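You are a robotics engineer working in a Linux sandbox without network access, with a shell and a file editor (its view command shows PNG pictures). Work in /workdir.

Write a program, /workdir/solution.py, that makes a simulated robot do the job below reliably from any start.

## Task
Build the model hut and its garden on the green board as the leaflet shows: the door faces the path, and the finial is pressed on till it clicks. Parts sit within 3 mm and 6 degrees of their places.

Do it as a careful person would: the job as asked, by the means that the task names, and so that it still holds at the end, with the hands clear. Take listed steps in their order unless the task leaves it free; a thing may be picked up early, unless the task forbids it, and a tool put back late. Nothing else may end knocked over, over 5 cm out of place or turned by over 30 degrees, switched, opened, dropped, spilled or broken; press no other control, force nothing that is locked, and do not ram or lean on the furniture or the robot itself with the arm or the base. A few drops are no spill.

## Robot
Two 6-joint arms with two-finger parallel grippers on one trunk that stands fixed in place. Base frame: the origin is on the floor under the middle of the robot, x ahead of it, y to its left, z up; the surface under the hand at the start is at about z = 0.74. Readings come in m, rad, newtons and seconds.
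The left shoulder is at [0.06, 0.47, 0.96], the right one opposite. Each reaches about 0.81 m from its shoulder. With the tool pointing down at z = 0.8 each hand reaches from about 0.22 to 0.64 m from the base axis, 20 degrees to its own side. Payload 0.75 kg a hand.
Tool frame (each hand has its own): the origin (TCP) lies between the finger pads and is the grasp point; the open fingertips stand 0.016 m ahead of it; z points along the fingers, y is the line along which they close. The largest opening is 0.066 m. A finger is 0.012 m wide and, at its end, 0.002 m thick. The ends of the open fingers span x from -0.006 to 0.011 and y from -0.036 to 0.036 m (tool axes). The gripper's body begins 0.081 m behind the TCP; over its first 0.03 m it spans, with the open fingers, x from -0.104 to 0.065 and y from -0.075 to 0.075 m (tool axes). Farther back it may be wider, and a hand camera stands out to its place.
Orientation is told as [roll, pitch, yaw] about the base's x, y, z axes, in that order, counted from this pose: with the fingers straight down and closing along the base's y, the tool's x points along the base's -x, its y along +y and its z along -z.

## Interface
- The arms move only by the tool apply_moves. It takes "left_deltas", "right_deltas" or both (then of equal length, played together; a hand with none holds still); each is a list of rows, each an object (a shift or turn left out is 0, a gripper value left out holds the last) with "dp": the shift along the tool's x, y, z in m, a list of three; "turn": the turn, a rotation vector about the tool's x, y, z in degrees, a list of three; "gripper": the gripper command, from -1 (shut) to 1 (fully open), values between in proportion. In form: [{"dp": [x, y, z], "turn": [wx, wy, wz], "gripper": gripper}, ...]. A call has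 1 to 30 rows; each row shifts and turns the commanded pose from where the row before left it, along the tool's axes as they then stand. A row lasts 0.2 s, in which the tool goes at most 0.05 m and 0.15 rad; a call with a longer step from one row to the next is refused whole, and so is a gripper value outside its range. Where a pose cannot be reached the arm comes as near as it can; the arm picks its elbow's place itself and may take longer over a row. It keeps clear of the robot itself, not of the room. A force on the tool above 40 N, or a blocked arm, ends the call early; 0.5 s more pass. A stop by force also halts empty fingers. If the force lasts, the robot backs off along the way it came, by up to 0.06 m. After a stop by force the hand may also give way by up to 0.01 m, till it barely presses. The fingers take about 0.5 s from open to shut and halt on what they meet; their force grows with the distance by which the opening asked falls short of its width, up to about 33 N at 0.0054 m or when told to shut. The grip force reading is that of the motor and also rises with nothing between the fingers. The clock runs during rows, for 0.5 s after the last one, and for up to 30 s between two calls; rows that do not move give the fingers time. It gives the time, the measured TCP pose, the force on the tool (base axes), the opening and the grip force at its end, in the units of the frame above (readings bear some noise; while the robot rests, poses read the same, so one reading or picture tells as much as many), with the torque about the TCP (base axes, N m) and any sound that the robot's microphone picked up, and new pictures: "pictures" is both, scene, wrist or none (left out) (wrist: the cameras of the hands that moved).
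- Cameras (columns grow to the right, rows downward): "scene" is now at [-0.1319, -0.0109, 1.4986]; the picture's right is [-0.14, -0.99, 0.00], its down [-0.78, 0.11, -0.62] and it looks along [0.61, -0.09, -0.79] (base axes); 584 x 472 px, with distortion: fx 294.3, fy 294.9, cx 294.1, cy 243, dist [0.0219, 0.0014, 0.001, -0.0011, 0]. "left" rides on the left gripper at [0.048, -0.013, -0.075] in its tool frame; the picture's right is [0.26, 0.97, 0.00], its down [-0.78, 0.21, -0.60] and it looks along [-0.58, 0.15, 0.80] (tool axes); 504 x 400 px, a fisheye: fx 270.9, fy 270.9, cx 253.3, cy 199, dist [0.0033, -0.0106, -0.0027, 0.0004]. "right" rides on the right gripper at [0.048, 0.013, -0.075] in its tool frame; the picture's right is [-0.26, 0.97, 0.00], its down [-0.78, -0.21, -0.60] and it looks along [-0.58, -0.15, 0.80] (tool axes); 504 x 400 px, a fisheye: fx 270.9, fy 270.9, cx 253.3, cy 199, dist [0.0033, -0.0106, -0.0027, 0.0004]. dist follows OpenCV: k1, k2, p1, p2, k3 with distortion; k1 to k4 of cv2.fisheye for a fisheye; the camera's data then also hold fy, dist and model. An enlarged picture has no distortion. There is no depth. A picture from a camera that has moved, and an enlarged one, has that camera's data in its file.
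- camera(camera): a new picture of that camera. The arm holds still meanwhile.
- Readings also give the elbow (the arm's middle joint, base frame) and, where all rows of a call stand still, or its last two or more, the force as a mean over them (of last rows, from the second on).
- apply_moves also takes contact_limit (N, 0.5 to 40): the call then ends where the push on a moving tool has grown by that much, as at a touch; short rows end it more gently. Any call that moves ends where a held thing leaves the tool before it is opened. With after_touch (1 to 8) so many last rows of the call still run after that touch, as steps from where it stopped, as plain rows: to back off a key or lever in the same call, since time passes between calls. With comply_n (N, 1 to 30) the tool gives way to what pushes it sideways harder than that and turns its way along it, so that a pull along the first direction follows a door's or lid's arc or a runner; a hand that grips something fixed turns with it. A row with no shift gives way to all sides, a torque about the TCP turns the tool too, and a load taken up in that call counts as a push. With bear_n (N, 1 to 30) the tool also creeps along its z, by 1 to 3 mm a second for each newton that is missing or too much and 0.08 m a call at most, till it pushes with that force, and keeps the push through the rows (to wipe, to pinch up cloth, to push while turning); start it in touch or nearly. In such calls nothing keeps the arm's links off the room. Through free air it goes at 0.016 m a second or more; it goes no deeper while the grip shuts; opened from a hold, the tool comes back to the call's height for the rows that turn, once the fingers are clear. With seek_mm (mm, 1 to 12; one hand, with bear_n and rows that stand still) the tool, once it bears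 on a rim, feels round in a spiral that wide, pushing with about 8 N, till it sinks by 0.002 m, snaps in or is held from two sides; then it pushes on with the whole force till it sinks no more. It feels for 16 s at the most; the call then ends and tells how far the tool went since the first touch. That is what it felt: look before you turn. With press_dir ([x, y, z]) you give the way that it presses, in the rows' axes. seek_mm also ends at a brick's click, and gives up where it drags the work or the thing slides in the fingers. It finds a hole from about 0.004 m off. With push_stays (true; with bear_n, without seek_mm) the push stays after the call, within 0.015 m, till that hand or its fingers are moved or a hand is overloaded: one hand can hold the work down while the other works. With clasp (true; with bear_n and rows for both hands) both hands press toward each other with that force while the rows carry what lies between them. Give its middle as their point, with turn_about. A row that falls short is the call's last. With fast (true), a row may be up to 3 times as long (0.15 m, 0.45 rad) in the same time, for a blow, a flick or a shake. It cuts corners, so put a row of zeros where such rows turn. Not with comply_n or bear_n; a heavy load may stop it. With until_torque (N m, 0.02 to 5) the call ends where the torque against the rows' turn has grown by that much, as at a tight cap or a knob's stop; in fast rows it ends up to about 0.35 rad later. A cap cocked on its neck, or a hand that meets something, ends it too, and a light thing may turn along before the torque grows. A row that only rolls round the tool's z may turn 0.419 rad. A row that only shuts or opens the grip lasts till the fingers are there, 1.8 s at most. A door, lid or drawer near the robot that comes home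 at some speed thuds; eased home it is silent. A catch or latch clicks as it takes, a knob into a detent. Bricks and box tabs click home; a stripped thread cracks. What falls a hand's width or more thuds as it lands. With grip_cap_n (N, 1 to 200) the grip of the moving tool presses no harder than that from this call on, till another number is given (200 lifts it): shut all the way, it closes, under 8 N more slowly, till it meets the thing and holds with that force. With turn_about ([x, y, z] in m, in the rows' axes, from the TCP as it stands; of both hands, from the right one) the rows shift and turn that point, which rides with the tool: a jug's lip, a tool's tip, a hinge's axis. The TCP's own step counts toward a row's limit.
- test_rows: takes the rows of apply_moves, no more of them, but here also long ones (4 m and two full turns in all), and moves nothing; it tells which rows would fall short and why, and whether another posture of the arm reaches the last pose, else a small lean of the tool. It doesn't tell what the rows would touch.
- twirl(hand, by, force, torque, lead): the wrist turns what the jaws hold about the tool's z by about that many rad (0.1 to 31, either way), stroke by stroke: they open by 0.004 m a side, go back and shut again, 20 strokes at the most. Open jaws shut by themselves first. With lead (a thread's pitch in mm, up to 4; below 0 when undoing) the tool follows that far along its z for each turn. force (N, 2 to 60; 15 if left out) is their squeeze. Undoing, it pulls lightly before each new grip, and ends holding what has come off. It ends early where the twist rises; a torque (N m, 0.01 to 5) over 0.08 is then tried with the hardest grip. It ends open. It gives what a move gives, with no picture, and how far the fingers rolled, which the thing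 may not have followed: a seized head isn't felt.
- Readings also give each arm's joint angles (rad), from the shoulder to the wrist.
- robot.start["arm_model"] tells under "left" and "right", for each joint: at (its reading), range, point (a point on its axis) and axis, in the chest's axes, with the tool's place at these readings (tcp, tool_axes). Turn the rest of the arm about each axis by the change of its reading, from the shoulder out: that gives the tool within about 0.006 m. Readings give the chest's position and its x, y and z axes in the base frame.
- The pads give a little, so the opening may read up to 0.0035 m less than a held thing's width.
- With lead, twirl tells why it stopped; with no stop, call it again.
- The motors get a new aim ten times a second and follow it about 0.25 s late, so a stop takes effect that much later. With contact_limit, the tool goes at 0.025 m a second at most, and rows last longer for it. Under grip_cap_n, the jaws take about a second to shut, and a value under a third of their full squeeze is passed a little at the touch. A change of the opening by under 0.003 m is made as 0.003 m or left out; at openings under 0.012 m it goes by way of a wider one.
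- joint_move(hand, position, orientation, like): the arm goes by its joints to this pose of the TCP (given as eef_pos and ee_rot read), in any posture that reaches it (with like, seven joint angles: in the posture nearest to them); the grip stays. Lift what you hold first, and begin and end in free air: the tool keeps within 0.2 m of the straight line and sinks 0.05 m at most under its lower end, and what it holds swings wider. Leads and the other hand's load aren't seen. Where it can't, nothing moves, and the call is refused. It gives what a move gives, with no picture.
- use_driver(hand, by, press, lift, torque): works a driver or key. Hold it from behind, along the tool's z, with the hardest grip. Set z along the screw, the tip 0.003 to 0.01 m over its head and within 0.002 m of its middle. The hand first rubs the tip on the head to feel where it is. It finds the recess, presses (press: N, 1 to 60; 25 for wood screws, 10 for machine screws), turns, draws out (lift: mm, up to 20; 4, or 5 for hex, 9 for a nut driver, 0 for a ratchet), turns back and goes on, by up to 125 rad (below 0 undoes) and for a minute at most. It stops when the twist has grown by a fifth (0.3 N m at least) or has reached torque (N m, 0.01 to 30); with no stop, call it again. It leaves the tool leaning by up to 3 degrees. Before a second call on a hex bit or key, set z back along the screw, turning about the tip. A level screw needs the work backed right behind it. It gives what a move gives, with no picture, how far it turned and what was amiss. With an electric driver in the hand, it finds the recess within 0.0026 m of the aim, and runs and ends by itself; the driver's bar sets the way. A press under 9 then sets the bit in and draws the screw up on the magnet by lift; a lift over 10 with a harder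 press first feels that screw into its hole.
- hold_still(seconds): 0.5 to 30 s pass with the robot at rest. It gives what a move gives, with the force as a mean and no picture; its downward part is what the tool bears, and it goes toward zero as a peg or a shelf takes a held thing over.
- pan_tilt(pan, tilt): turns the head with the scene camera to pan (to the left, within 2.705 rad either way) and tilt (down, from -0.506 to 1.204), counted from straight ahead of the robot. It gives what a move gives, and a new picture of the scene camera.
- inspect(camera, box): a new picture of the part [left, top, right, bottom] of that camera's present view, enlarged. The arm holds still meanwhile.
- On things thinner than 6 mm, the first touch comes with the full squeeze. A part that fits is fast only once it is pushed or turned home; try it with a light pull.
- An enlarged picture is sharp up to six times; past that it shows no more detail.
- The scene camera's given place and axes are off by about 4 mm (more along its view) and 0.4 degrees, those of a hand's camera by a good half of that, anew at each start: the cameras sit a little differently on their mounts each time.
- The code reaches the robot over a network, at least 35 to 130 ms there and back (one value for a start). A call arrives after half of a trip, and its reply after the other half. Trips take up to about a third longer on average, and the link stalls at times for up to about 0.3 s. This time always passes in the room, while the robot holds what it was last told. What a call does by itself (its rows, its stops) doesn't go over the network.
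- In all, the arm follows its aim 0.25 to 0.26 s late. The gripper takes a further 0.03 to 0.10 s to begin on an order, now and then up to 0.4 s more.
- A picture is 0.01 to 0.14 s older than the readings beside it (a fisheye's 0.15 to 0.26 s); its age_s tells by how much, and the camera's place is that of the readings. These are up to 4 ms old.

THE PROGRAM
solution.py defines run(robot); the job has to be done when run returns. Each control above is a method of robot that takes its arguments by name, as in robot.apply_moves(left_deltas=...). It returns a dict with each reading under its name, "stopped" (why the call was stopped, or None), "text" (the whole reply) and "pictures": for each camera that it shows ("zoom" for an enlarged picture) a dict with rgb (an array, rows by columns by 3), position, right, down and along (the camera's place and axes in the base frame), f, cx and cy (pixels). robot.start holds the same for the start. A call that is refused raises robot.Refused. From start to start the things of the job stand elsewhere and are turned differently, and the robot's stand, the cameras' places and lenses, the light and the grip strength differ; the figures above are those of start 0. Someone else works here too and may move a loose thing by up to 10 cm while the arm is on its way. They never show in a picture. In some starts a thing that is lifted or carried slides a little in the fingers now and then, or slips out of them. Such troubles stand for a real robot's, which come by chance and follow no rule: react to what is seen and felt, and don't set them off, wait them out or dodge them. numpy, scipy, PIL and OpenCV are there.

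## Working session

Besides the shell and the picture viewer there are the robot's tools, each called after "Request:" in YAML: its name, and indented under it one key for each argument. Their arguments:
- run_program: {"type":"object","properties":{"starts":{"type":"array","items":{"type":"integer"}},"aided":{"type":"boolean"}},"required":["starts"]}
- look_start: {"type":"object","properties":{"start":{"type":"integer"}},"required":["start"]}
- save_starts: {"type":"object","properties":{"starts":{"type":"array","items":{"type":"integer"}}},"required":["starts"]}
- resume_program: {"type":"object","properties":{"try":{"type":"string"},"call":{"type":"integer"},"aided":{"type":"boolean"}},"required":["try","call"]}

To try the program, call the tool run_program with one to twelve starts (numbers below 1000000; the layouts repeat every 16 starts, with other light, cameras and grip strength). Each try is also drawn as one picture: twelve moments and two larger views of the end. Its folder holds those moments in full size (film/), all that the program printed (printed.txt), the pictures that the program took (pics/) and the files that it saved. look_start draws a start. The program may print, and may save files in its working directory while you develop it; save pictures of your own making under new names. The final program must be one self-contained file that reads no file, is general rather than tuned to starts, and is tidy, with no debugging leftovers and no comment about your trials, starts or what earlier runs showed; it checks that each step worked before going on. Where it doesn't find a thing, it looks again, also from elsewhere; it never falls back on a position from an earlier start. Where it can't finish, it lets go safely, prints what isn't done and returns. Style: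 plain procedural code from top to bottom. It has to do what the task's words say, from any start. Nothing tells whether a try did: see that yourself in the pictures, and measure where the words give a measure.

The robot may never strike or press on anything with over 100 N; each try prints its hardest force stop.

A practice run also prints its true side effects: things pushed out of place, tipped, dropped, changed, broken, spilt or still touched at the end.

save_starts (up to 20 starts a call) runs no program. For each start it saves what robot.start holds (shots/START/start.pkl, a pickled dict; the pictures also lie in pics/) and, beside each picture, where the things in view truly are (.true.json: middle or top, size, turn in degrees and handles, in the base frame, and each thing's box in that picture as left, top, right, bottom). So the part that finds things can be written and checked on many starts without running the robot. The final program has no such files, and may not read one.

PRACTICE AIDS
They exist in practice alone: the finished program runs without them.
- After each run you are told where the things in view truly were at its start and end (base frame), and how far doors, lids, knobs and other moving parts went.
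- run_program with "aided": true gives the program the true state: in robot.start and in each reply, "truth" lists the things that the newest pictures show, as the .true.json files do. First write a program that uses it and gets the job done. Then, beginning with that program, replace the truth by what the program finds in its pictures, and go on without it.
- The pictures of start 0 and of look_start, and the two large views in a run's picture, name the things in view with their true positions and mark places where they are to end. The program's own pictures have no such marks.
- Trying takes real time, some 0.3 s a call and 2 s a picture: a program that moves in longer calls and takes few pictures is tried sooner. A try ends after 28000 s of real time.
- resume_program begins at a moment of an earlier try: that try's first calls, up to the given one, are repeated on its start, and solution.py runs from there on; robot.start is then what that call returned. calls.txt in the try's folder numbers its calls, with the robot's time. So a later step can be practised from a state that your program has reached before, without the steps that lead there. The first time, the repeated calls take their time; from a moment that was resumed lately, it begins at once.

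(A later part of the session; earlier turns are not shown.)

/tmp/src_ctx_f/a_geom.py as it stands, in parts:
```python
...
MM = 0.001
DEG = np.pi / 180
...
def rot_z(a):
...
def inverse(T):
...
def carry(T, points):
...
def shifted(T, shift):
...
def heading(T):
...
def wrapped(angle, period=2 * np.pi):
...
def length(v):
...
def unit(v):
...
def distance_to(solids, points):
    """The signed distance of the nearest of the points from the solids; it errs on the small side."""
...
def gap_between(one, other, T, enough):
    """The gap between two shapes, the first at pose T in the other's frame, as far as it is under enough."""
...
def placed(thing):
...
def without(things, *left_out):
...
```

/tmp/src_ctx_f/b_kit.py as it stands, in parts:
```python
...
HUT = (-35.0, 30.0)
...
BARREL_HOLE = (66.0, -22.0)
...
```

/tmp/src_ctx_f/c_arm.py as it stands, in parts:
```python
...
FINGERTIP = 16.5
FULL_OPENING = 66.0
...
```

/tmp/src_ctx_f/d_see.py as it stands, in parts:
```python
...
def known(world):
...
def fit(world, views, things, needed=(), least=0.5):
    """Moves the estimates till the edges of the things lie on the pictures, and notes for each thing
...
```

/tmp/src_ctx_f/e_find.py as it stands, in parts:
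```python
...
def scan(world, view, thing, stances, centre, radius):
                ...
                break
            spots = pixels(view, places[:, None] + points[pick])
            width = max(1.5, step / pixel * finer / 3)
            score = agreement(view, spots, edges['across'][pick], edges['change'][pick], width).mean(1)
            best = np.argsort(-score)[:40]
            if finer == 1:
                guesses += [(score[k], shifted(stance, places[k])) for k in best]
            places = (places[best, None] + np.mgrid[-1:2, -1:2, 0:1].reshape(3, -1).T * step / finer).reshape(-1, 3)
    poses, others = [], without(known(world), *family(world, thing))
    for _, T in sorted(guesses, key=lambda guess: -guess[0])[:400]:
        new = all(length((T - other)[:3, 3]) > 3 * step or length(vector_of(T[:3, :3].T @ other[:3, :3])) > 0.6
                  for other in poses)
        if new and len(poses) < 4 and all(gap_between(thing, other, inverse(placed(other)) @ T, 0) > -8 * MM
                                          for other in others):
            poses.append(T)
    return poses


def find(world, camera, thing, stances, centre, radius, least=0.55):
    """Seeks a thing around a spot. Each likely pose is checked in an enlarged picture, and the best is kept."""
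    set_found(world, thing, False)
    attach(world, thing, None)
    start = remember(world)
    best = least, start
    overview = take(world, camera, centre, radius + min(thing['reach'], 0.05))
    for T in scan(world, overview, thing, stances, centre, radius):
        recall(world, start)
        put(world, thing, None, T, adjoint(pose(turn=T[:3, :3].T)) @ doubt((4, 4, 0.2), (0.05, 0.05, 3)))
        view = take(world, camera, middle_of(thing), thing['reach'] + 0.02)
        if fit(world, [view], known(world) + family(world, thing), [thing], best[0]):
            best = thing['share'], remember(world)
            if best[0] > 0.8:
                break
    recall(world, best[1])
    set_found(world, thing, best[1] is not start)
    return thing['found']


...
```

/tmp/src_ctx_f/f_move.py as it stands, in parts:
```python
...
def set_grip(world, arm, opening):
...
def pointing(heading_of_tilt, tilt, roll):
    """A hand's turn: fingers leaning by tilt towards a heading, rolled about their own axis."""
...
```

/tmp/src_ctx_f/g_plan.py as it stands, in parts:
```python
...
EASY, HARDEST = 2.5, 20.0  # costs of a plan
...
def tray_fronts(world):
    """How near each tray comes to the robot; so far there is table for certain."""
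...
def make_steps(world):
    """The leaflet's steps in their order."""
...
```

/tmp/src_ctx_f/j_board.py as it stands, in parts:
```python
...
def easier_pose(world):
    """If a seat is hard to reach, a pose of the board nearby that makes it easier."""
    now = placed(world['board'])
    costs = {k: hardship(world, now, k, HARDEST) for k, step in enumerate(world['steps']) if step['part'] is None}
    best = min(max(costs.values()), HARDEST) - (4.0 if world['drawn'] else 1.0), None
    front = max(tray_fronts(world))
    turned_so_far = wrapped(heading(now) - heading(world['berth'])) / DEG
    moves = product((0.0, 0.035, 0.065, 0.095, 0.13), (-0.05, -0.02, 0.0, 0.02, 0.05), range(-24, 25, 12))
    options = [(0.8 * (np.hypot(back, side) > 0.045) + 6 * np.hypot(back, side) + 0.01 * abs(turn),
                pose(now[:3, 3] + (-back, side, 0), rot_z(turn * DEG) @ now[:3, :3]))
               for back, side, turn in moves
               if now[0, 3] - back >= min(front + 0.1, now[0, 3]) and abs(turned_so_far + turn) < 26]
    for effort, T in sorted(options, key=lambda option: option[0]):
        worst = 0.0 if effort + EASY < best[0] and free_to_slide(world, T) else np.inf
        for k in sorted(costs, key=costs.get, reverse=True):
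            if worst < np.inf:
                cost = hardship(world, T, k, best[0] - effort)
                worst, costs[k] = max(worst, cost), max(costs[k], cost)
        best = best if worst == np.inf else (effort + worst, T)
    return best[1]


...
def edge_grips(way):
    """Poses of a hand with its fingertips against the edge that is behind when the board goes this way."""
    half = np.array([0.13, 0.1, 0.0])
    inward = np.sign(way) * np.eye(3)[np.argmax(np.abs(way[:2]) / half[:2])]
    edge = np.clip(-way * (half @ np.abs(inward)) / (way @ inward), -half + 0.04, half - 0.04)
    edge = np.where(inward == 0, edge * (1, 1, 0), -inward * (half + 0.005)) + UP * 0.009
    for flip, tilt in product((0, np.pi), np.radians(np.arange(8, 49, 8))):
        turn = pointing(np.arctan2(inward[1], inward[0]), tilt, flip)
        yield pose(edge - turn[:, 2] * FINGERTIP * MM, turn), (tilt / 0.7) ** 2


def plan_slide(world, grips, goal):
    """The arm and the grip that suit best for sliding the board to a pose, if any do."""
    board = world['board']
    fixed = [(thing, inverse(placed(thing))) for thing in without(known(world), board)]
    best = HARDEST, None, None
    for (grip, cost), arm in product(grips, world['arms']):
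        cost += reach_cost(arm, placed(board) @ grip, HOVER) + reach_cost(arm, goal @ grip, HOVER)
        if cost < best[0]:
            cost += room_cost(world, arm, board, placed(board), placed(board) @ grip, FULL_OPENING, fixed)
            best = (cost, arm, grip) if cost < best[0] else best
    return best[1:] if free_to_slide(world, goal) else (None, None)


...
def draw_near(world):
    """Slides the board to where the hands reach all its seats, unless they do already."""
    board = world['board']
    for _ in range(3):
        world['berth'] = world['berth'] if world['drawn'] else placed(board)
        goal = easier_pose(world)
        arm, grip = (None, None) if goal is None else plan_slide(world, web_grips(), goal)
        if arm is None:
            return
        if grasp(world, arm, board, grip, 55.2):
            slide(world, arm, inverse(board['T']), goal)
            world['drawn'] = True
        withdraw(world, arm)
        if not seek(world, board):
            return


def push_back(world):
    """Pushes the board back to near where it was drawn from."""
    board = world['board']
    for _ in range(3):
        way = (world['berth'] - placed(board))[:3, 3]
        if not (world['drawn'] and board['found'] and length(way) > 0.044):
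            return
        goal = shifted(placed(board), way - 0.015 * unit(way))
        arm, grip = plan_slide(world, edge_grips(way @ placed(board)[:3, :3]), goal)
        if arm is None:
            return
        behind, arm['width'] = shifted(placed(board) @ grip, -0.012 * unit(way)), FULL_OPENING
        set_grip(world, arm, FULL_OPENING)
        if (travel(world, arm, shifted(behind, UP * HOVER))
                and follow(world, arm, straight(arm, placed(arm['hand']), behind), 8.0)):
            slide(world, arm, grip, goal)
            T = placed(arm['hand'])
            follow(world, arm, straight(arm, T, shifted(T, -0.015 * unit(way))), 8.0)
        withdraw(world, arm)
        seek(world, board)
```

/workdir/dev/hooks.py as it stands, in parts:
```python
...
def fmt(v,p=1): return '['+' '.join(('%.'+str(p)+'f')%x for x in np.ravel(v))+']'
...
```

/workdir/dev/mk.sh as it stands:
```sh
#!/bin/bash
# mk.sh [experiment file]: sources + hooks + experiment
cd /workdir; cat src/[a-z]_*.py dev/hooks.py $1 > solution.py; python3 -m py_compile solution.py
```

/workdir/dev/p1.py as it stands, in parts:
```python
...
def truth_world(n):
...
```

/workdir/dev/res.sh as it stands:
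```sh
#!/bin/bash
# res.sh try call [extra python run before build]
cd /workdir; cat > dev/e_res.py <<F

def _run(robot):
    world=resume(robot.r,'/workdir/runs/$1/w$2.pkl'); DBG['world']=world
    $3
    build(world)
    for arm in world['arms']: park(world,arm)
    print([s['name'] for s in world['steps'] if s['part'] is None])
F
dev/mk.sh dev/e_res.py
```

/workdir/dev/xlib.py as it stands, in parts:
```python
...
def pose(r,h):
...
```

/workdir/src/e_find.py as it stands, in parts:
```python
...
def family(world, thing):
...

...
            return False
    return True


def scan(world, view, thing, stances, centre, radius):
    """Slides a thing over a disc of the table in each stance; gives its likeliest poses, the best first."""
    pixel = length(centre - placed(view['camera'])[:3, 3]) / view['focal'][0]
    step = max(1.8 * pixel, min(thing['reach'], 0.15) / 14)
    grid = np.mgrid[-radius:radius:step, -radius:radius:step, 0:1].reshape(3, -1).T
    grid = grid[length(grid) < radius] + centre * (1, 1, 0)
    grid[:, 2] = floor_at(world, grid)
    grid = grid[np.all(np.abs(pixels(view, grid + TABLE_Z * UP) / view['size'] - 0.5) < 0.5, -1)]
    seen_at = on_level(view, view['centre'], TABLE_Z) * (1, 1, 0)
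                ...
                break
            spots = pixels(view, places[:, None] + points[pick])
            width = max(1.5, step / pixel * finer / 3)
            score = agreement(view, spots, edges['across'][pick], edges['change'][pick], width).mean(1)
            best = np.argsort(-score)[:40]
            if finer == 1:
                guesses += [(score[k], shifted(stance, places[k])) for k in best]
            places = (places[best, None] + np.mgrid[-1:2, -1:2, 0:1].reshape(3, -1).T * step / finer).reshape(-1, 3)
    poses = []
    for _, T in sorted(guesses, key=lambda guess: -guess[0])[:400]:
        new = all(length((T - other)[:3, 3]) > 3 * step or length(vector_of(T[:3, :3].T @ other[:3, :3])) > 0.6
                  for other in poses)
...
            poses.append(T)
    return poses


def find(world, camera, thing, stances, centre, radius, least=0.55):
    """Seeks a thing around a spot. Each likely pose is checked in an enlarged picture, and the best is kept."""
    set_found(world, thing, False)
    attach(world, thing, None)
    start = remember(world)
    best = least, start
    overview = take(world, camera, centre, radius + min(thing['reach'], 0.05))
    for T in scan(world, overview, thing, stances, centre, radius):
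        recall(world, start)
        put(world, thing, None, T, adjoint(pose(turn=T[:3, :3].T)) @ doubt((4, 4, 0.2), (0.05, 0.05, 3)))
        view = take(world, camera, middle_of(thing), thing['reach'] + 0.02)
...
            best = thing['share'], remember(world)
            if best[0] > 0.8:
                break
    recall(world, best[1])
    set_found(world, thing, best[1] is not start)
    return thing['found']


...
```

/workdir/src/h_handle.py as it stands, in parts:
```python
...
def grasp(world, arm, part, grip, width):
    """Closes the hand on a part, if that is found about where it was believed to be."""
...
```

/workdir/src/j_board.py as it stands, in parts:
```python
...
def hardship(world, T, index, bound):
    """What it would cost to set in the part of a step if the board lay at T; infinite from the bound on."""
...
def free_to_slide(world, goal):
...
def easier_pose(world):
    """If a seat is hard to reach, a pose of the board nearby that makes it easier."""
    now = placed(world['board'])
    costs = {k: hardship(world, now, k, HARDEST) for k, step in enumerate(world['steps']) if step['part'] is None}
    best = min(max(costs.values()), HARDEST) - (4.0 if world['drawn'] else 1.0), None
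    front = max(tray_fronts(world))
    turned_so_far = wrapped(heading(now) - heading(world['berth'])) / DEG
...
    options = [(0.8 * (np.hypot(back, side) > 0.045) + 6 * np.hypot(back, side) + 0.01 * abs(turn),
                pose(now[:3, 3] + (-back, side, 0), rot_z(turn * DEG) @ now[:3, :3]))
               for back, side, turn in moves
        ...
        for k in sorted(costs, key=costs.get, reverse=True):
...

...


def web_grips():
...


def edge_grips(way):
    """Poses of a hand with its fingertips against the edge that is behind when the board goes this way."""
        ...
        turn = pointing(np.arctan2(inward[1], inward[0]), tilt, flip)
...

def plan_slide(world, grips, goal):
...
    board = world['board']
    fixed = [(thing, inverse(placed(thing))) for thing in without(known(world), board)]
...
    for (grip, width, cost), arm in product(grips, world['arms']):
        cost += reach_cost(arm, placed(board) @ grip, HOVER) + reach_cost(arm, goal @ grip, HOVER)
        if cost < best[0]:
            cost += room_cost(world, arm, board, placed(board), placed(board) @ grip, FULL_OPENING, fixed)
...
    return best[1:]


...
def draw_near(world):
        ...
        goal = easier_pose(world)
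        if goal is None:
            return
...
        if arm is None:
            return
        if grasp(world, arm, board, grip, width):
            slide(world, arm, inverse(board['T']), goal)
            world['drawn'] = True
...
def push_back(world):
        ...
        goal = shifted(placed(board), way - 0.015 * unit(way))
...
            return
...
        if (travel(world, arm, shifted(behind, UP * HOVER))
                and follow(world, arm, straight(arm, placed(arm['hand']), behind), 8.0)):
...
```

```bash
cd /workdir; grep -n "def steady" -A 12 src/h_handle.py; python3 - <<'E'
p='src/e_find.py'; s=open(p).read()
s=s.replace('''def scan(world, view''','''def has_room(world, thing, T):
    """Tells whether a thing can be at a pose, given where the others are."""
    for other in without(known(world), *family(world, thing)):
        at = inverse(placed(other)) @ T
        if gap_between(thing, other, at, 0) < -8 * MM or distance_to(other['bulk'], carry(at, [thing['middle']])) < MM:
            return False
    return True


def scan(world, view''')
s=s.replace("""    poses, others = [], without(known(world), *family(world, thing))
""","""    poses = []
""")
s=s.replace("""        if new and len(poses) < 4 and all(gap_between(thing, other, inverse(placed(other)) @ T, 0) > -8 * MM
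                                          for other in others):
""","""        if new and len(poses) < 4 and has_room(world, thing, T):
""")
s=s.replace("""        if fit(world, [view], known(world) + family(world, thing), [thing], best[0]):
            best =""","""        seen = fit(world, [view], known(world) + family(world, thing), [thing], best[0])
        if seen and has_room(world, thing, placed(thing)):
            best =""")
open(p,'w').write(s)

p='src/j_board.py'; s=open(p).read()
a=s.index('def web_grips('); b=s.index('def edge_grips(')
s=s[:a]+'''# Where the board can be pinched, between two holes or between a hole and its edge:
# the middle, the heading of the line along which the fingers close, the width and a cost.
WEBS = ([((HUT[0] + x, HUT[1] + y), 90 * (y == 0), 55.2, 0.0) for x, y in ((38, 0), (0, 38), (-38, 0), (0, -38))]
        + [((104.2, BARREL_HOLE[1]), 0, 51.6, 4.0), ((-106.7, HUT[1] - 38), 0, 46.6, 4.0)])


def web_grips():
    """Poses of a hand that pinches the board, in the board's frame, with the width held and a cost."""
    for (middle, across, width, cost), flip, tilt in product(WEBS, (-90, 90), np.radians(np.arange(-32, 33, 8))):
        turn = pointing((across + flip) * DEG, tilt, 0)
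        tip = np.array([*middle, 12.5 + 5 * abs(np.sin(tilt))]) + 3 * turn[:, 2] * (1, 1, 0)
        yield pose((tip - turn[:, 2] * FINGERTIP) * MM, turn), width, cost + (tilt / 0.4) ** 2


'''+s[b:]
s=s.replace("yield pose(edge - turn[:, 2] * FINGERTIP * MM, turn), (tilt / 0.7) ** 2","yield pose(edge - turn[:, 2] * FINGERTIP * MM, turn), FULL_OPENING, (tilt / 0.7) ** 2")
s=s.replace('''    """The arm and the grip that suit best for sliding the board to a pose, if any do."""''','''    """The arm, the grip and its width that suit best for sliding the board to a pose, if any do."""''')
s=s.replace('''    best = HARDEST, None, None
    for (grip, cost), arm in product(grips, world['arms']):
''','''    best = HARDEST, None, None, None
    for (grip, width, cost), arm in product(grips if goal is not None else [], world['arms']):
''')
s=s.replace('''            best = (cost, arm, grip) if cost < best[0] else best
    return best[1:] if free_to_slide(world, goal) else (None, None)
''','''            best = (cost, arm, grip, width) if cost < best[0] else best
    return best[1:]
''')
s=s.replace('''        arm, grip = (None, None) if goal is None else plan_slide(world, web_grips(), goal)
        if arm is None:
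            return
        if grasp(world, arm, board, grip, 55.2):
''','''        if goal is None:
            return
        arm, grip, width = plan_slide(world, web_grips(), goal)
        if arm is None:
            return
        if grasp(world, arm, board, grip, width):
''')
s=s.replace("product(grips if goal is not None else [], world['arms'])","product(grips, world['arms'])")
s=s.replace('''        arm, grip = plan_slide(world, edge_grips(way @ placed(board)[:3, :3]), goal)
        if arm is None:
            return
        behind, arm['width'] = shifted(placed(board) @ grip, -0.012 * unit(way)), FULL_OPENING
        set_grip(world, arm, FULL_OPENING)
''','''        arm, grip, width = plan_slide(world, edge_grips(way @ placed(board)[:3, :3]), goal)
        if arm is None or not free_to_slide(world, goal):
            return
        behind, arm['width'] = shifted(placed(board) @ grip, -0.012 * unit(way)), width
        set_grip(world, arm, width)
''')
s=s.replace("moves = product((0.0, 0.035, 0.065, 0.095, 0.13), (-0.05, -0.02, 0.0, 0.02, 0.05), range(-24, 25, 12))",
"moves = product((0.0, 0.035, 0.065, 0.095, 0.13, 0.165, 0.2), (-0.05, -0.02, 0.0, 0.02, 0.05), range(-24, 25, 12))")
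open(p,'w').write(s)
E
cat dev/xlib.py | head -30; cat dev/p7.py | head -40; python3 dev/s.py 031 | head -60
```

```text
261:def steady(world, arm, step, part):
262-    """A thin part that is to stand free may tip against a finger. It is gripped and let go till it stays upright."""
263-    gripped = inverse(part['T'])[:3, 3]
264-    for _ in range(8):
265-        put(world, part, step['base'], step['T'], doubt((1.5, 1.5, 0.3), (3, 3, 1.5)))
266-        if look_at(world, arm, part) and abs(carry(inverse(placed(arm['hand'])) @ placed(part), gripped)[1]) < 4.5 * MM:
267-            return
268-        set_grip(world, arm, 0.0)
269-        set_grip(world, arm, opening_for(arm['width']))
270-
271-
272-def release(world, arm, step):
273-    """Opens the fingers, takes the hand up and looks whether the part and the posts beside it sit as they should."""
import numpy as np, cv2, pickle, time
from scipy.spatial.transform import Rotation as Rot
R0=np.diag([-1.,1.,-1.])
SH={'left':np.array([0.06,0.47,0.96]),'right':np.array([0.06,-0.47,0.96])}
def pose(r,h):
    return np.array(r[h+'_eef_pos']), Rot.from_euler('xyz',r[h+'_ee_rot']).as_matrix()@R0
def ori(yaw=0,tilt=0):
    # tilt>0: fingers point to heading yaw, camera underneath
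    return Rot.from_euler('xyz',[0,-tilt,yaw],degrees=True).as_matrix()@R0
def rows(p0,Ra,p1,Rb,step=0.04):
    rv=Rot.from_matrix(Ra.T@Rb).as_rotvec()
    n=int(max(1,np.ceil(np.linalg.norm(p1-p0)/step),np.ceil(np.linalg.norm(rv)/0.13)))
    out=[];R=Ra
    for i in range(n):
        out.append({'dp':list(R.T@(p1-p0)/n),'turn':list(np.degrees(rv/n))})
        R=R@Rot.from_rotvec(rv/n).as_matrix()
    return out
class X:
    def __init__(s,robot):
        s.robot=robot; s.r=robot.start; s.cmd={h:pose(s.r,h) for h in SH}; s.log=[]; s.n=0
    def go(s,h,p,R=None,wait=1,step=0.04,show=True,**kw):
        p0,Ra=s.cmd[h]; R=Ra if R is None else R; p=np.array(p,float)
        t=time.time()
        s.r=s.robot.apply_moves(**{h+'_deltas':rows(p0,Ra,p,R,step)+[{}]*wait},**kw); s.n+=1
        s.cmd[h]=(p,R)
        if show: s.show(h,time.time()-t)
    def grip(s,h,g,n=4,**kw):
        s.r=s.robot.apply_moves(**{h+'_deltas':[{'gripper':g}]+[{}]*n},**kw); s.n+=1; s.show(h)
    def show(s,h,dt=0):
        p,R=s.cmd[h]; pm,Rm=pose(s.r,h)
exec(open('/workdir/dev/p1.py').read().split("if __name__")[0])
def random_world(seed):
    r=np.random.default_rng(seed); w=truth_world(0); U=r.uniform
    while True:
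        E=r.choice([0.2,0.25,0.3]); x=E+U(0.145,0.26); y=U(-0.11,0.11)
        yaw=r.choice([-90+U(-10,10),U(-28,28),180+U(-28,28),90+U(-10,10)],p=[0.2,0.4,0.25,0.15])
        if not 0.37<x<0.53: continue
        w['board']['T']=pose((x,y,0.74),rot_z(yaw*DEG)); a=U(-11,11)*DEG
        w['trays'][0]['T']=pose((E+0.195,y+U(0.265,0.32),0.74),rot_z(-np.pi/2))
        w['trays'][1]['T']=pose((E+0.025+0.17*np.cos(a)+0.135*abs(np.sin(a)),y-U(0.29,0.35),0.74),rot_z(-np.pi/2+a))
        w['leaflet']['T']=pose((max(x+0.2,E+0.43),y,0.74),rot_z(-np.pi/2))
        if all(0.015<gap_between(w['board'],t,inverse(placed(t))@placed(w['board']),0.1)<0.09 for t in w['trays']): return w,'E%.2f [%.0f %.0f %.0f]'%(E,x*1e3,y*1e3,yaw)
def dry(w):
    out=[]; free=list(w['parts']); t=time.time()
    w['steps']=make_steps(w); B=w['berth']=placed(w['board']); T=easier_pose(w)
    if T is not None:
        arm,G=plan_slide(w,web_grips(),T); w['board']['T']=T
        out.append('DRAG%s%.0f%s'%(fmt((T-B)[:2,3]*1e3,0),wrapped(heading(T)-heading(B))/DEG,arm and arm['name'][0]))
    for st in w['steps']:
        part=[p for p in free if p['name']==st['name']][0]; free=without(free,part)
        c=[plan(w,part,placed(part),seat_of(st),st['depth'])[0]]
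        if c[0]>2.5:
            spot,first=plan_via(w,part,seat_of(st),st['depth'],c[0]-0.5)
            if spot is not None: c=[first[0],plan(w,part,spot,seat_of(st),st['depth'])[0]]
            if max(c)>4: out.append(st['name'][0]+st['name'][-1]+('XX' if max(c)>=20 else fmt(c,0)))
        part['parent'],part['T']=st['base'],st['T']
        if st['name']=='finial':
            arm,G=plan_press(w,part); l=leeway(arm,placed(part)@G)
            if l<0.05: out.append('P%.2f'%l)
    way=(B-placed(w['board']))[:3,3]
    if length(way)>0.044:
        arm,G=plan_slide(w,edge_grips(way@placed(w['board'])[:3,:3]),shifted(placed(w['board']),way-0.015*unit(way))); out.append('PUSH %s'%(arm and arm['name'][0]))
    return '%.0fs '%(time.time()-t)+' '.join(out)
if __name__=='__main__':
    for n in map(int,sys.argv[1:]):
        w,label=random_world(n) if n>=100 else (truth_world(n),'')
        print(n,label,dry(w),flush=True)
2000 po po po pov po do wiv wi wi pl la me sm fiP tr wi sm0 sm fe fevv15 fevv15 fevv15 fevv15 fevv15 fevv15 | t5032  Not done: fence, fence, barrel
    72 c364 L window wall/0: via s0 F82 False [0.0 0.0 0.0] F88 F91 F94 F97 F100 F103 F106 F109 <111 seek True window wall[434.7 -9.3 760.0][0.0 0.0 94.5]> {!FAIL}
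    201 c975 R small crown/-6: F204 GRASPFAIL w55.9 <209 seek True small crown[498.0 -385.1 744.0][0.0 -0.0 0.0]> {!FAIL}
    224 c1090 L fence/-18: via s9 s9 s9 s9 s9 s9 s8 False [2.2 11.5 0.4] via s9 s9 s10 s9 s9 s9 s8 False [2.7 12.7 0.9] <250 set_aside> s2 True [0.4 -0.0 0.0] <255 seek True fence[327.4 254.8 744.3][-0.0 0.1 -89.7]> {!FAIL}
    255 c1473 L fence/-18: via s9 s9 s9 s9 s8 s8 s8 False [1.9 10.8 0.8] via s9 s9 s8 s9 s9 s8 s9 False [2.2 11.7 0.7] <278 set_aside> s2 True [0.6 -0.0 0.4] <283 seek True fence[327.1 254.1 744.3][0.2 0.2 -90.1]> {!FAIL}
    283 c1860 L fence/-18: via s8 s9 s9 s9 s9 s8 s9 False [4.2 10.6 0.5] via s8 s9 s9 s8 s9 s8 s8 False [1.1 10.0 0.8] <307 set_aside> s2 True [0.3 -0.0 0.2] <312 seek True fence[324.9 254.8 744.3][0.1 0.2 -89.7]> {!FAIL}
    312 c2252 L fence/-18: via s8 s9 s9 s9 s8 s9 s8 False [2.5 10.5 0.5] via s9 s9 s9 s8 s9 s8 s9 False [2.4 10.9 0.3] <335 set_aside> s2 True [0.2 -0.1 0.4] <340 seek True fence[324.7 255.2 744.2][-0.1 0.0 -90.3]> {!FAIL}
    340 c2633 L fence/-18: via s9 s9 s8 s9 s9 s8 s8 False [2.5 11.2 0.4] via s9 s9 s9 s8 s9 s9 s8 False [3.5 10.3 0.7] <365 set_aside> s2 True [0.4 -0.0 0.1] <370 seek True fence[323.5 255.5 744.3][0.0 0.1 -90.0]> {!FAIL}
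    370 c3018 L fence/-18: via s9 s8 s9 s9 s9 s9 s8 False [0.6 10.9 1.6] via s9 s9 s9 s8 s9 s9 s8 False [3.5 10.2 0.9] <394 set_aside> s2 True [0.4 -0.0 0.2] <399 seek True fence[322.8 255.6 744.3][0.0 0.1 -90.2]> {!FAIL}
2001 po po po2 po do wi wi pl la me sm fiP trv tr wiv wi smv sm fe fev fe fev fe bav ba | t2187  OK
2002 po po po po do wi wi pl la me sm fiP tr wi sm fe fe fe ba | t1569  OK
2003 po po po po do wi wi pl la0 la me sm fiP tr wi sm fe fe fe bav ba | t1644  OK
    99 c504 R large roof/-12: GRASPFAIL w44.0 <105 seek True large roof[461.2 -333.6 744.2][-0.0 0.2 -92.1]> {!FAIL}
2004 po po po po do wi wi pl la me sm fiP tr wi sm fe fe fe ba | t1552 la[1.8 0.6 0.1] OK
2005 po po po po do wi wi pl la me sm fiP tr wi sm fe fe fe ba | t1548  OK
2006 po pov po po po do wi wi plv pl la me sm fiP tr wi sm fe fe fe ba | t1630  OK
2007 bo0 po | t312  Not done: post, post, post, door wall, window wall, window wall, plain wall, large roof, medium roof, small roof, finial, trunk, wide crown, small crown, fence, fence, fence, barrel, click of the finial
    25 c59 L board/-16: F28 GRASPFAIL w66.0
    30 c70 L post/-36: s4 True [0.0 -0.0 0.2] {!FAIL} {!FAIL} {!FAIL} {!FAIL} {!FAIL} {!FAIL}
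    goal left[409.5 59.5 739.8][0.0 -0.0 -1.7]
    slide  [414.7 65.0 740.0][0.0 0.0 0.6]
2008 bo0 po po po po do wi wi pl la me sm fiP trv tr wiv wi sm0 smv sm fe fev fe fev fe bav ba | t2202  OK
    185 c939 R small crown/-24: F188 GRASPFAIL w56.0 <193 seek True small crown[537.5 -255.7 744.0][0.0 0.0 -0.0]> {!FAIL}
2009 po po pov po po do wiv wi wi pl la me sm fiP tr wi sm fev fe fev fe fe bav ba | t1853  OK
    goal left[452.0 -4.1 739.8][-0.0 -0.0 1.5]
    slide  [460.0 3.7 740.0][0.0 0.0 2.0]
2010 bo0 po po po po do wi wi pl la me sm fiP trv tr wiv wi smv sm fev fe fev fe fev fe bav ba | t2142 la[1.7 0.6 0.2] OK
    goal left[458.3 104.2 739.9][-0.0 0.0 -12.3]
    slide  [455.4 105.7 740.0][0.0 0.0 -13.4]
    goal left[508.3 104.9 739.9][-0.1 0.1 -12.4]
    slide  [502.7 101.2 740.0][0.0 0.0 -12.8]
2015 bo0 po po po po do wi wi pl la me0 me sm fiP trv tr wiv wi2 smv sm fe fev fe fe2 bav ba | t2362  OK
    111 c611 L medium roof/-42: {stopped in row 8 (left hand): the held thing left the tool; the comman} LIFTFAIL <116 seek True medium roof[439.9 -138.8 744.0][0.0 -0.0 -92.9]> {!FAIL}
```

```bash
cd /workdir; dev/mk.sh; cat dev/p1.py | head -40; cat > dev/p8.py <<'E'
exec(open('/workdir/dev/p7.py').read().split("def dry")[0])
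def moved(n,k):
    r=np.random.default_rng(100*n+k); w=truth_world(n); B=placed(w['board'])
    for _ in range(200):
        a=r.uniform(0,2*np.pi); d=r.uniform(0.05,0.1)
        T=pose(B[:3,3]+(d*np.cos(a),d*np.sin(a),0),rot_z(r.uniform(-15,15)*DEG)@B[:3,:3])
        if k==0: T=shifted(B,(0.1-0.0005*_,0,0))
        if all(gap_between(w['board'],t,inverse(placed(t))@T,0.1)>0.005 for t in w['trays']+[w['leaflet']]) and T[0,3]>min(tray_fronts(w))+0.08:
            w['board']['T']=T; return w
    return w
for n in map(int,sys.argv[1:]):
  for k in range(3):
    w=moved(n,k); w['steps']=make_steps(w); B=w['berth']=placed(w['board']); t=time.time(); T=easier_pose(w); out=''
    worst=lambda T:max(hardship(w,T,k,HARDEST) for k in range(19))
    if T is not None:
        arm,G,width=plan_slide(w,web_grips(),T)
        out='DRAG%s%.0f %s %s tilt %s worst %.1f'%(fmt((T-B)[:2,3]*1e3,0),wrapped(heading(T)-heading(B))/DEG,arm and arm['name'][0],width,arm and '%.0f'%(np.arcsin(G[2,0])/DEG),worst(T))
        w['board']['T']=T; way=(B-T)[:3,3]
        if length(way)>0.044:
            arm,G,_=plan_slide(w,edge_grips(way@T[:3,:3]),shifted(T,way-0.015*unit(way))); out+=' PUSH %s'%(arm and arm['name'][0])
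    else: out='stay worst %.1f'%worst(B)
    print(n,k,fmt(B[:2,3]*1e3,0),'%.0f'%(heading(B)/DEG),'%.0fs'%(time.time()-t),out,flush=True)
E
nproc; for g in "0 1 2 3" "4 5 6 7" "8 9 10 11" "12 13 14 15"; do OMP_NUM_THREADS=1 timeout 550 python3 dev/p8.py $g > /tmp/p8_${g// /_}.txt 2>&1 & done; wait; cat /tmp/p8_*.txt | sort -n
```

```text
exec(open('/workdir/dev/dv.py').read())
import json
def truth_world(n):
    st=pickle.load(open(f'/workdir/shots/{n}/start.pkl','rb')); tr=json.load(open(f'/workdir/shots/{n}/pics/000_scene.true.json'))
    tr=tr['things'] if isinstance(tr,dict) else tr
    w=make_world(Fake(st,[])); w['head']['T']=pose((-0.13,0,1.5))
    g=lambda k:[t for t in tr if k in t['name']]
    P=lambda t,z:pose((t['centre'][0],t['centre'][1],z),rot_z(t['yaw']*DEG))
    w['board']['T']=P(g('board')[0],0.74)
    for k,at in (('door wall',(55,-5)),('plain wall',(55,60)),('barrel',(-55,-125))):
        if g(k): w['trays'][0]['T']=P(g(k)[0],0.74)@pose((-at[0]*MM,-at[1]*MM,0)); break
    w['trays'][1]['T']=P(g('medium')[0],0.74)@pose((0.06,0.075,0)); miss=[]
    w['leaflet']['T']=pose((w['board']['T'][0,3]+0.2,w['board']['T'][1,3],0.74),rot_z(-np.pi/2))
    for t in w['things']: t['found']=True
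    for p in miss: p['found']=False
    return w
if __name__=='__main__':
  for n in map(int,sys.argv[1:]):
    w=truth_world(n); out=[]; t=time.time(); free=list(w['parts'])
    w['steps']=make_steps(w); B=w['berth']=placed(w['board']); T=easier_pose(w)
    if T is not None:
        arm,G=plan_slide(w,web_grips(),T); w['board']['T']=T
        out.append('DRAG %s %.0f %s %.0fs'%(fmt((T-B)[:2,3]*1e3,0),(heading(T)-heading(B))/DEG,arm and arm['name'],time.time()-t))
    for st in w['steps']:
        part=[p for p in free if p['name']==st['name']][0]; free=without(free,part)
        d=lambda c,arm,G,width:'XX' if arm is None else '%s%d%s(%.1f)'%(arm['name'][0],round(np.arcsin(G[2,0])/DEG),'e' if width==52 else '',c)
        if part['found']:
            p=plan(w,part,placed(part),seat_of(st),st['depth']); txt=d(*p)
            if p[0]>2.5:
                spot,first=plan_via(w,part,seat_of(st),st['depth'],p[0]-0.5)
                if spot is not None: txt+='>'+d(*first)+'@'+d(*plan(w,part,spot,seat_of(st),st['depth']))
                else: txt+='['+d(*plan(w,part,pose((0.3,0,0.9)),seat_of(st),st['depth']))+']'
                out.append(st['name'][0]+st['name'][-1]+':'+txt)
        part['parent'],part['T'],part['found']=st['base'],st['T'],True
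        if st['name']=='finial':
            arm,G=plan_press(w,part); T=placed(part)@G; out.append('P:%s%.0f(%.2f)'%(arm['name'][0],np.arccos(-T[2,2])/DEG,leeway(arm,T)))
    way=(B-placed(w['board']))[:3,3]
    if length(way)>0.042:
        arm,G=plan_slide(w,edge_grips(way@placed(w['board'])[:3,:3]),shifted(placed(w['board']),way-0.015*unit(way))); out.append('PUSH %s %s'%(arm and arm['name'],arm and sd(G)))
    print(n,'%.0fs'%(time.time()-t),' '.join(out),flush=True)
2
0 0 [524 -47] -86 84s DRAG[-35 0]12 r 55.2 tilt -24 worst 2.3
0 1 [343 -54] -97 60s stay worst 2.6
0 2 [346 -54] -78 59s stay worst 2.3
1 0 [502 8] -8 111s DRAG[-35 -20]12 l 55.2 tilt 0 worst 2.7
1 1 [401 17] 4 53s stay worst 1.8
1 2 [356 -16] 6 51s stay worst 2.2
2 0 [512 54] -85 24s stay worst 2.9
2 1 [507 50] -85 28s stay worst 2.9
2 2 [363 44] -83 60s stay worst 2.1
4 0 [508 34] -85 37s stay worst 3.3
4 1 [346 76] -95 70s stay worst 2.1
4 2 [381 58] -75 56s stay worst 2.6
5 0 [503 65] -180 84s DRAG[-35 0]0 l 55.2 tilt 16 worst 2.2
5 1 [359 28] -169 72s stay worst 2.4
5 2 [367 81] 167 68s stay worst 1.9
6 0 [502 38] -175 39s stay worst 3.6
6 1 [470 -7] -170 43s stay worst 2.7
6 2 [398 25] -170 62s stay worst 1.9
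8 0 [506 58] -2 180s DRAG[-65 0]-12 l 55.2 tilt 0 worst 2.5 PUSH l
8 1 [359 102] -1 69s stay worst 2.6
8 2 [444 108] -3 128s DRAG[-35 -20]0 l 55.2 tilt 0 worst 3.3
9 0 [464 -109] -15 32s stay worst 2.6
9 1 [325 -89] -27 56s stay worst inf
9 2 [375 -140] -12 48s stay worst 3.1
12 0 [588 103] -83 124s DRAG[-95 -20]0 l 55.2 tilt 16 worst 2.3 PUSH l
12 1 [455 123] -90 48s stay worst 2.0
12 2 [575 122] -96 58s DRAG[-65 -20]0 l 55.2 tilt 8 worst 2.4 PUSH l
13 0 [488 -88] -91 43s stay worst 2.5
13 1 [444 -120] -96 53s stay worst 1.5
13 2 [313 -93] -99 85s DRAG[0 0]12 r 55.2 tilt 0 worst 5.8
14 0 [456 62] -84 34s stay worst 1.8
14 1 [290 22] -74 68s stay worst inf
```

```bash
cd /workdir; python3 - <<'E'
p='src/j_board.py'; s=open(p).read()
s=s.replace("moves = product((0.0, 0.035, 0.065, 0.095, 0.13, 0.165, 0.2), (-0.05, -0.02, 0.0, 0.02, 0.05), range(-24, 25, 12))",
"""moves = product((-0.075, -0.04, 0.0, 0.035, 0.065, 0.095, 0.13, 0.165, 0.2), (-0.05, -0.02, 0.0, 0.02, 0.05),
                    range(-24, 25, 12))""")
open(p,'w').write(s)
p='dev/p8.py'; s=open(p).read()
s=s.replace("for n in map(int,sys.argv[1:]):\n  for k in range(3):","for n,k in [map(int,a.split('.')) for a in sys.argv[1:]]:\n  if 1:")
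open(p,'w').write(s)
E
cat dev/dv.py | head -20; dev/res.sh 031_start2007 70; (OMP_NUM_THREADS=1 python3 dev/p8.py 7.0 15.0 10.0 9.1 14.1 7.1 7.2 15.1 15.2 10.1 10.2 3.0 11.0 > /tmp/p8.txt 2>&1 &) ; sleep 2; for f in runs/0{29,30,31}_*/log.txt; do grep -h "< seek True board\|> seek board" $f | awk -v f=$f '{print f, $0}' | head -0; done
```

```text
import sys,glob,pickle,time
for f in sorted(glob.glob('/workdir/src/[a-y]_*.py')): exec(compile(open(f).read(),f,'exec'))
sys.path.insert(0,'/workdir/dev')
from lt import tile
np.set_printoptions(linewidth=200,suppress=True,precision=2)
def overlay(view,groups,sc=1.5,label=''):
    im=cv2.resize(np.clip(view['rgb'][:,:,::-1],0,255).astype(np.uint8),None,fx=sc,fy=sc,interpolation=cv2.INTER_CUBIC)
    cs,_=cv2.findContours(cv2.resize(view['hidden'],None,fx=sc,fy=sc,interpolation=0),cv2.RETR_LIST,cv2.CHAIN_APPROX_SIMPLE)
    cv2.drawContours(im,cs,-1,(255,128,0),1)
    for e in groups:
        if e['view'] is not view or not len(e['owner']): continue
        sp=pixels(view,edge_places(e))
        like=e.get('like',np.ones(len(sp)))
        for p,l,c in zip(sp,like,e['coloured']):
            col=((255,0,0) if c else (255,255,0)) if l>0.3 else ((0,0,255) if c else (255,0,255))
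            cv2.circle(im,tuple((((p+0.5)*sc-0.5)*16).astype(int)),14,col,-1,cv2.LINE_AA,4)
    cv2.putText(im,label,(3,16),0,0.55,(0,0,255),2)
    return im
def fmt(v,p=1): return '['+' '.join(('%.'+str(p)+'f')%x for x in np.ravel(v))+']'
def sd(T):
```

Request:
resume_program:
  try: "031_start2007"
  call: 70

```text
start 2007: the program ran to its end; ended at 1824 s after 1204 calls; force stops 0; side effects: none; picture: runs/038_start2007/film.png
truly, at the start (base frame, m): green garden board middle [0.507, 0.002, 0.75], turned -89.0 degrees; grooved corner post middle [0.62, 0.395, 0.784], turned -90.0 degrees; grooved corner post middle [0.62, 0.335, 0.784], turned -90.0 degrees; grooved corner post middle [0.62, 0.275, 0.784], turned -90.0 degrees; grooved corner post middle [0.62, 0.215, 0.784], turned -90.0 degrees; plain wall panel middle [0.555, 0.25, 0.779], turned -90.0 degrees; window wall panel middle [0.49, 0.36, 0.779], turned -90.0 degrees; window wall panel middle [0.555, 0.36, 0.779], turned -90.0 degrees; door wall panel middle [0.49, 0.25, 0.779], turned -90.0 degrees; large roof tier middle [0.596, -0.268, 0.765], turned -97.0 degrees; medium roof tier middle [0.433, -0.244, 0.761], turned -97.0 degrees; small roof tier middle [0.385, -0.375, 0.763], turned -97.0 degrees; tree trunk middle [0.625, -0.412, 0.791], turned -97.0 degrees; wide tree crown middle [0.493, -0.398, 0.756], turned -97.0 degrees; small tree crown middle [0.569, -0.405, 0.758], turned -97.0 degrees; rain barrel middle [0.37, 0.36, 0.765], turned -90.0 degrees
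truly, at the end (base frame, m): green garden board middle [0.535, -0.01, 0.75], turned -91.0 degrees; grooved corner post middle [0.528, 0.063, 0.79], turned -91.0 degrees; grooved corner post middle [0.604, 0.062, 0.79], turned -91.0 degrees; grooved corner post middle [0.527, -0.013, 0.79], turned -91.0 degrees; door wall panel middle [0.527, 0.024, 0.795], turned -91.0 degrees; large roof tier middle [0.566, 0.025, 0.843], turned -122.0 degrees; medium roof tier middle [0.566, 0.026, 0.867], turned 179.0 degrees; small roof tier middle [0.566, 0.025, 0.889], turned -153.0 degrees; tree trunk middle [0.585, -0.101, 0.797], turned 42.0 degrees; wide tree crown middle [0.586, -0.101, 0.817], turned 175.0 degrees; small tree crown middle [0.585, -0.101, 0.843], turned -64.0 degrees; rain barrel middle [0.512, -0.075, 0.771], turned 42.0 degrees; picket fence middle [0.456, 0.083, 0.771], turned -91.0 degrees; picket fence middle [0.454, -0.033, 0.771], turned 89.0 degrees; picket fence middle [0.453, -0.1, 0.771], turned -91.0 degrees; roof finial middle [0.566, 0.025, 0.909], turned -122.0 degrees
[]
```

```bash
cd /workdir; python3 dev/s.py 038 ; grep -n "slide\|draw_near\|push_back\|> grasp.*board" runs/038_start2007/log.txt; cat /tmp/p8.txt
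```

```text
    goal right[479.8 -7.5 740.0][-0.0 0.0 -90.9]
    slide  [476.4 -7.4 740.0][-0.0 -0.0 -91.1]
    goal right[560.1 -24.8 740.0][-0.1 0.1 -92.9]
    slide  [529.3 -0.6 740.0][-0.0 -0.0 -91.4]
2007 bo0 po po po pov po do wi wi pl la me sm fiP fi0 tr wi sm fe fe fe bav ba | t1824 la[2.0 0.5 0.1] me[1.9 0.3 0.1] sm[1.7 0.1 0.1] fi[1.8 -0.5 0.3] []
1:0 c0 t0 > draw_near [574.8 -27.5 740.0][-0.0 0.0 -90.9]
2:0 c0 t0 > grasp right board tilt -8
17:2 c19 t251 > slide right[479.8 -7.5 740.0][-0.0 0.0 -90.9]
18:2 c23 t263 < slide None [476.4 -7.4 740.0][-0.0 -0.0 -91.1]
24:3 c27 t273 < draw_near None [476.2 -8.0 740.0][-0.0 0.0 -92.7]
934:186 c1162 t1739 > push_back [477.6 -9.7 740.1][-0.1 0.1 -92.9]
935:186 c1166 t1752 > slide right[560.1 -24.8 740.0][-0.1 0.1 -92.9]
936:186 c1168 t1760 < slide None [529.3 -0.6 740.0][-0.0 -0.0 -91.4]
942:187 c1173 t1773 < push_back None [533.4 -12.8 740.0][0.0 0.0 -91.7]
7 0 [598 2] -89 56s DRAG[-130 0]0 r 51.6 tilt -16 worst 2.1 PUSH l
15 0 [567 98] 11 70s DRAG[-130 -50]-12 l 55.2 tilt 0 worst 3.3 PUSH l
10 0 [516 0] 26 43s DRAG[-35 -20]-24 l 55.2 tilt 8 worst 3.1
9 1 [325 -89] -27 66s DRAG[40 -20]24 r 55.2 tilt 0 worst 2.6 PUSH r
14 1 [290 22] -74 50s DRAG[40 0]-12 l 55.2 tilt 0 worst 2.2
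7 1 [423 11] -102 23s stay worst 1.7
7 2 [567 16] -98 46s DRAG[-95 0]0 l 55.2 tilt -24 worst 2.4 PUSH l
15 1 [575 75] 4 89s DRAG[-130 -20]-12 l 55.2 tilt 0 worst 3.0 PUSH l
15 2 [566 144] 1 75s DRAG[-130 -50]-24 l 55.2 tilt 0 worst 3.5 PUSH l
10 1 [445 -33] 17 16s stay worst 3.0
10 2 [421 17] 23 35s DRAG[0 0]-12 l 55.2 tilt 0 worst 2.6
3 0 [462 -59] -87 22s stay worst 1.7
11 0 [450 40] 161 43s DRAG[0 0]12 l 55.2 tilt 8 worst 1.9
```

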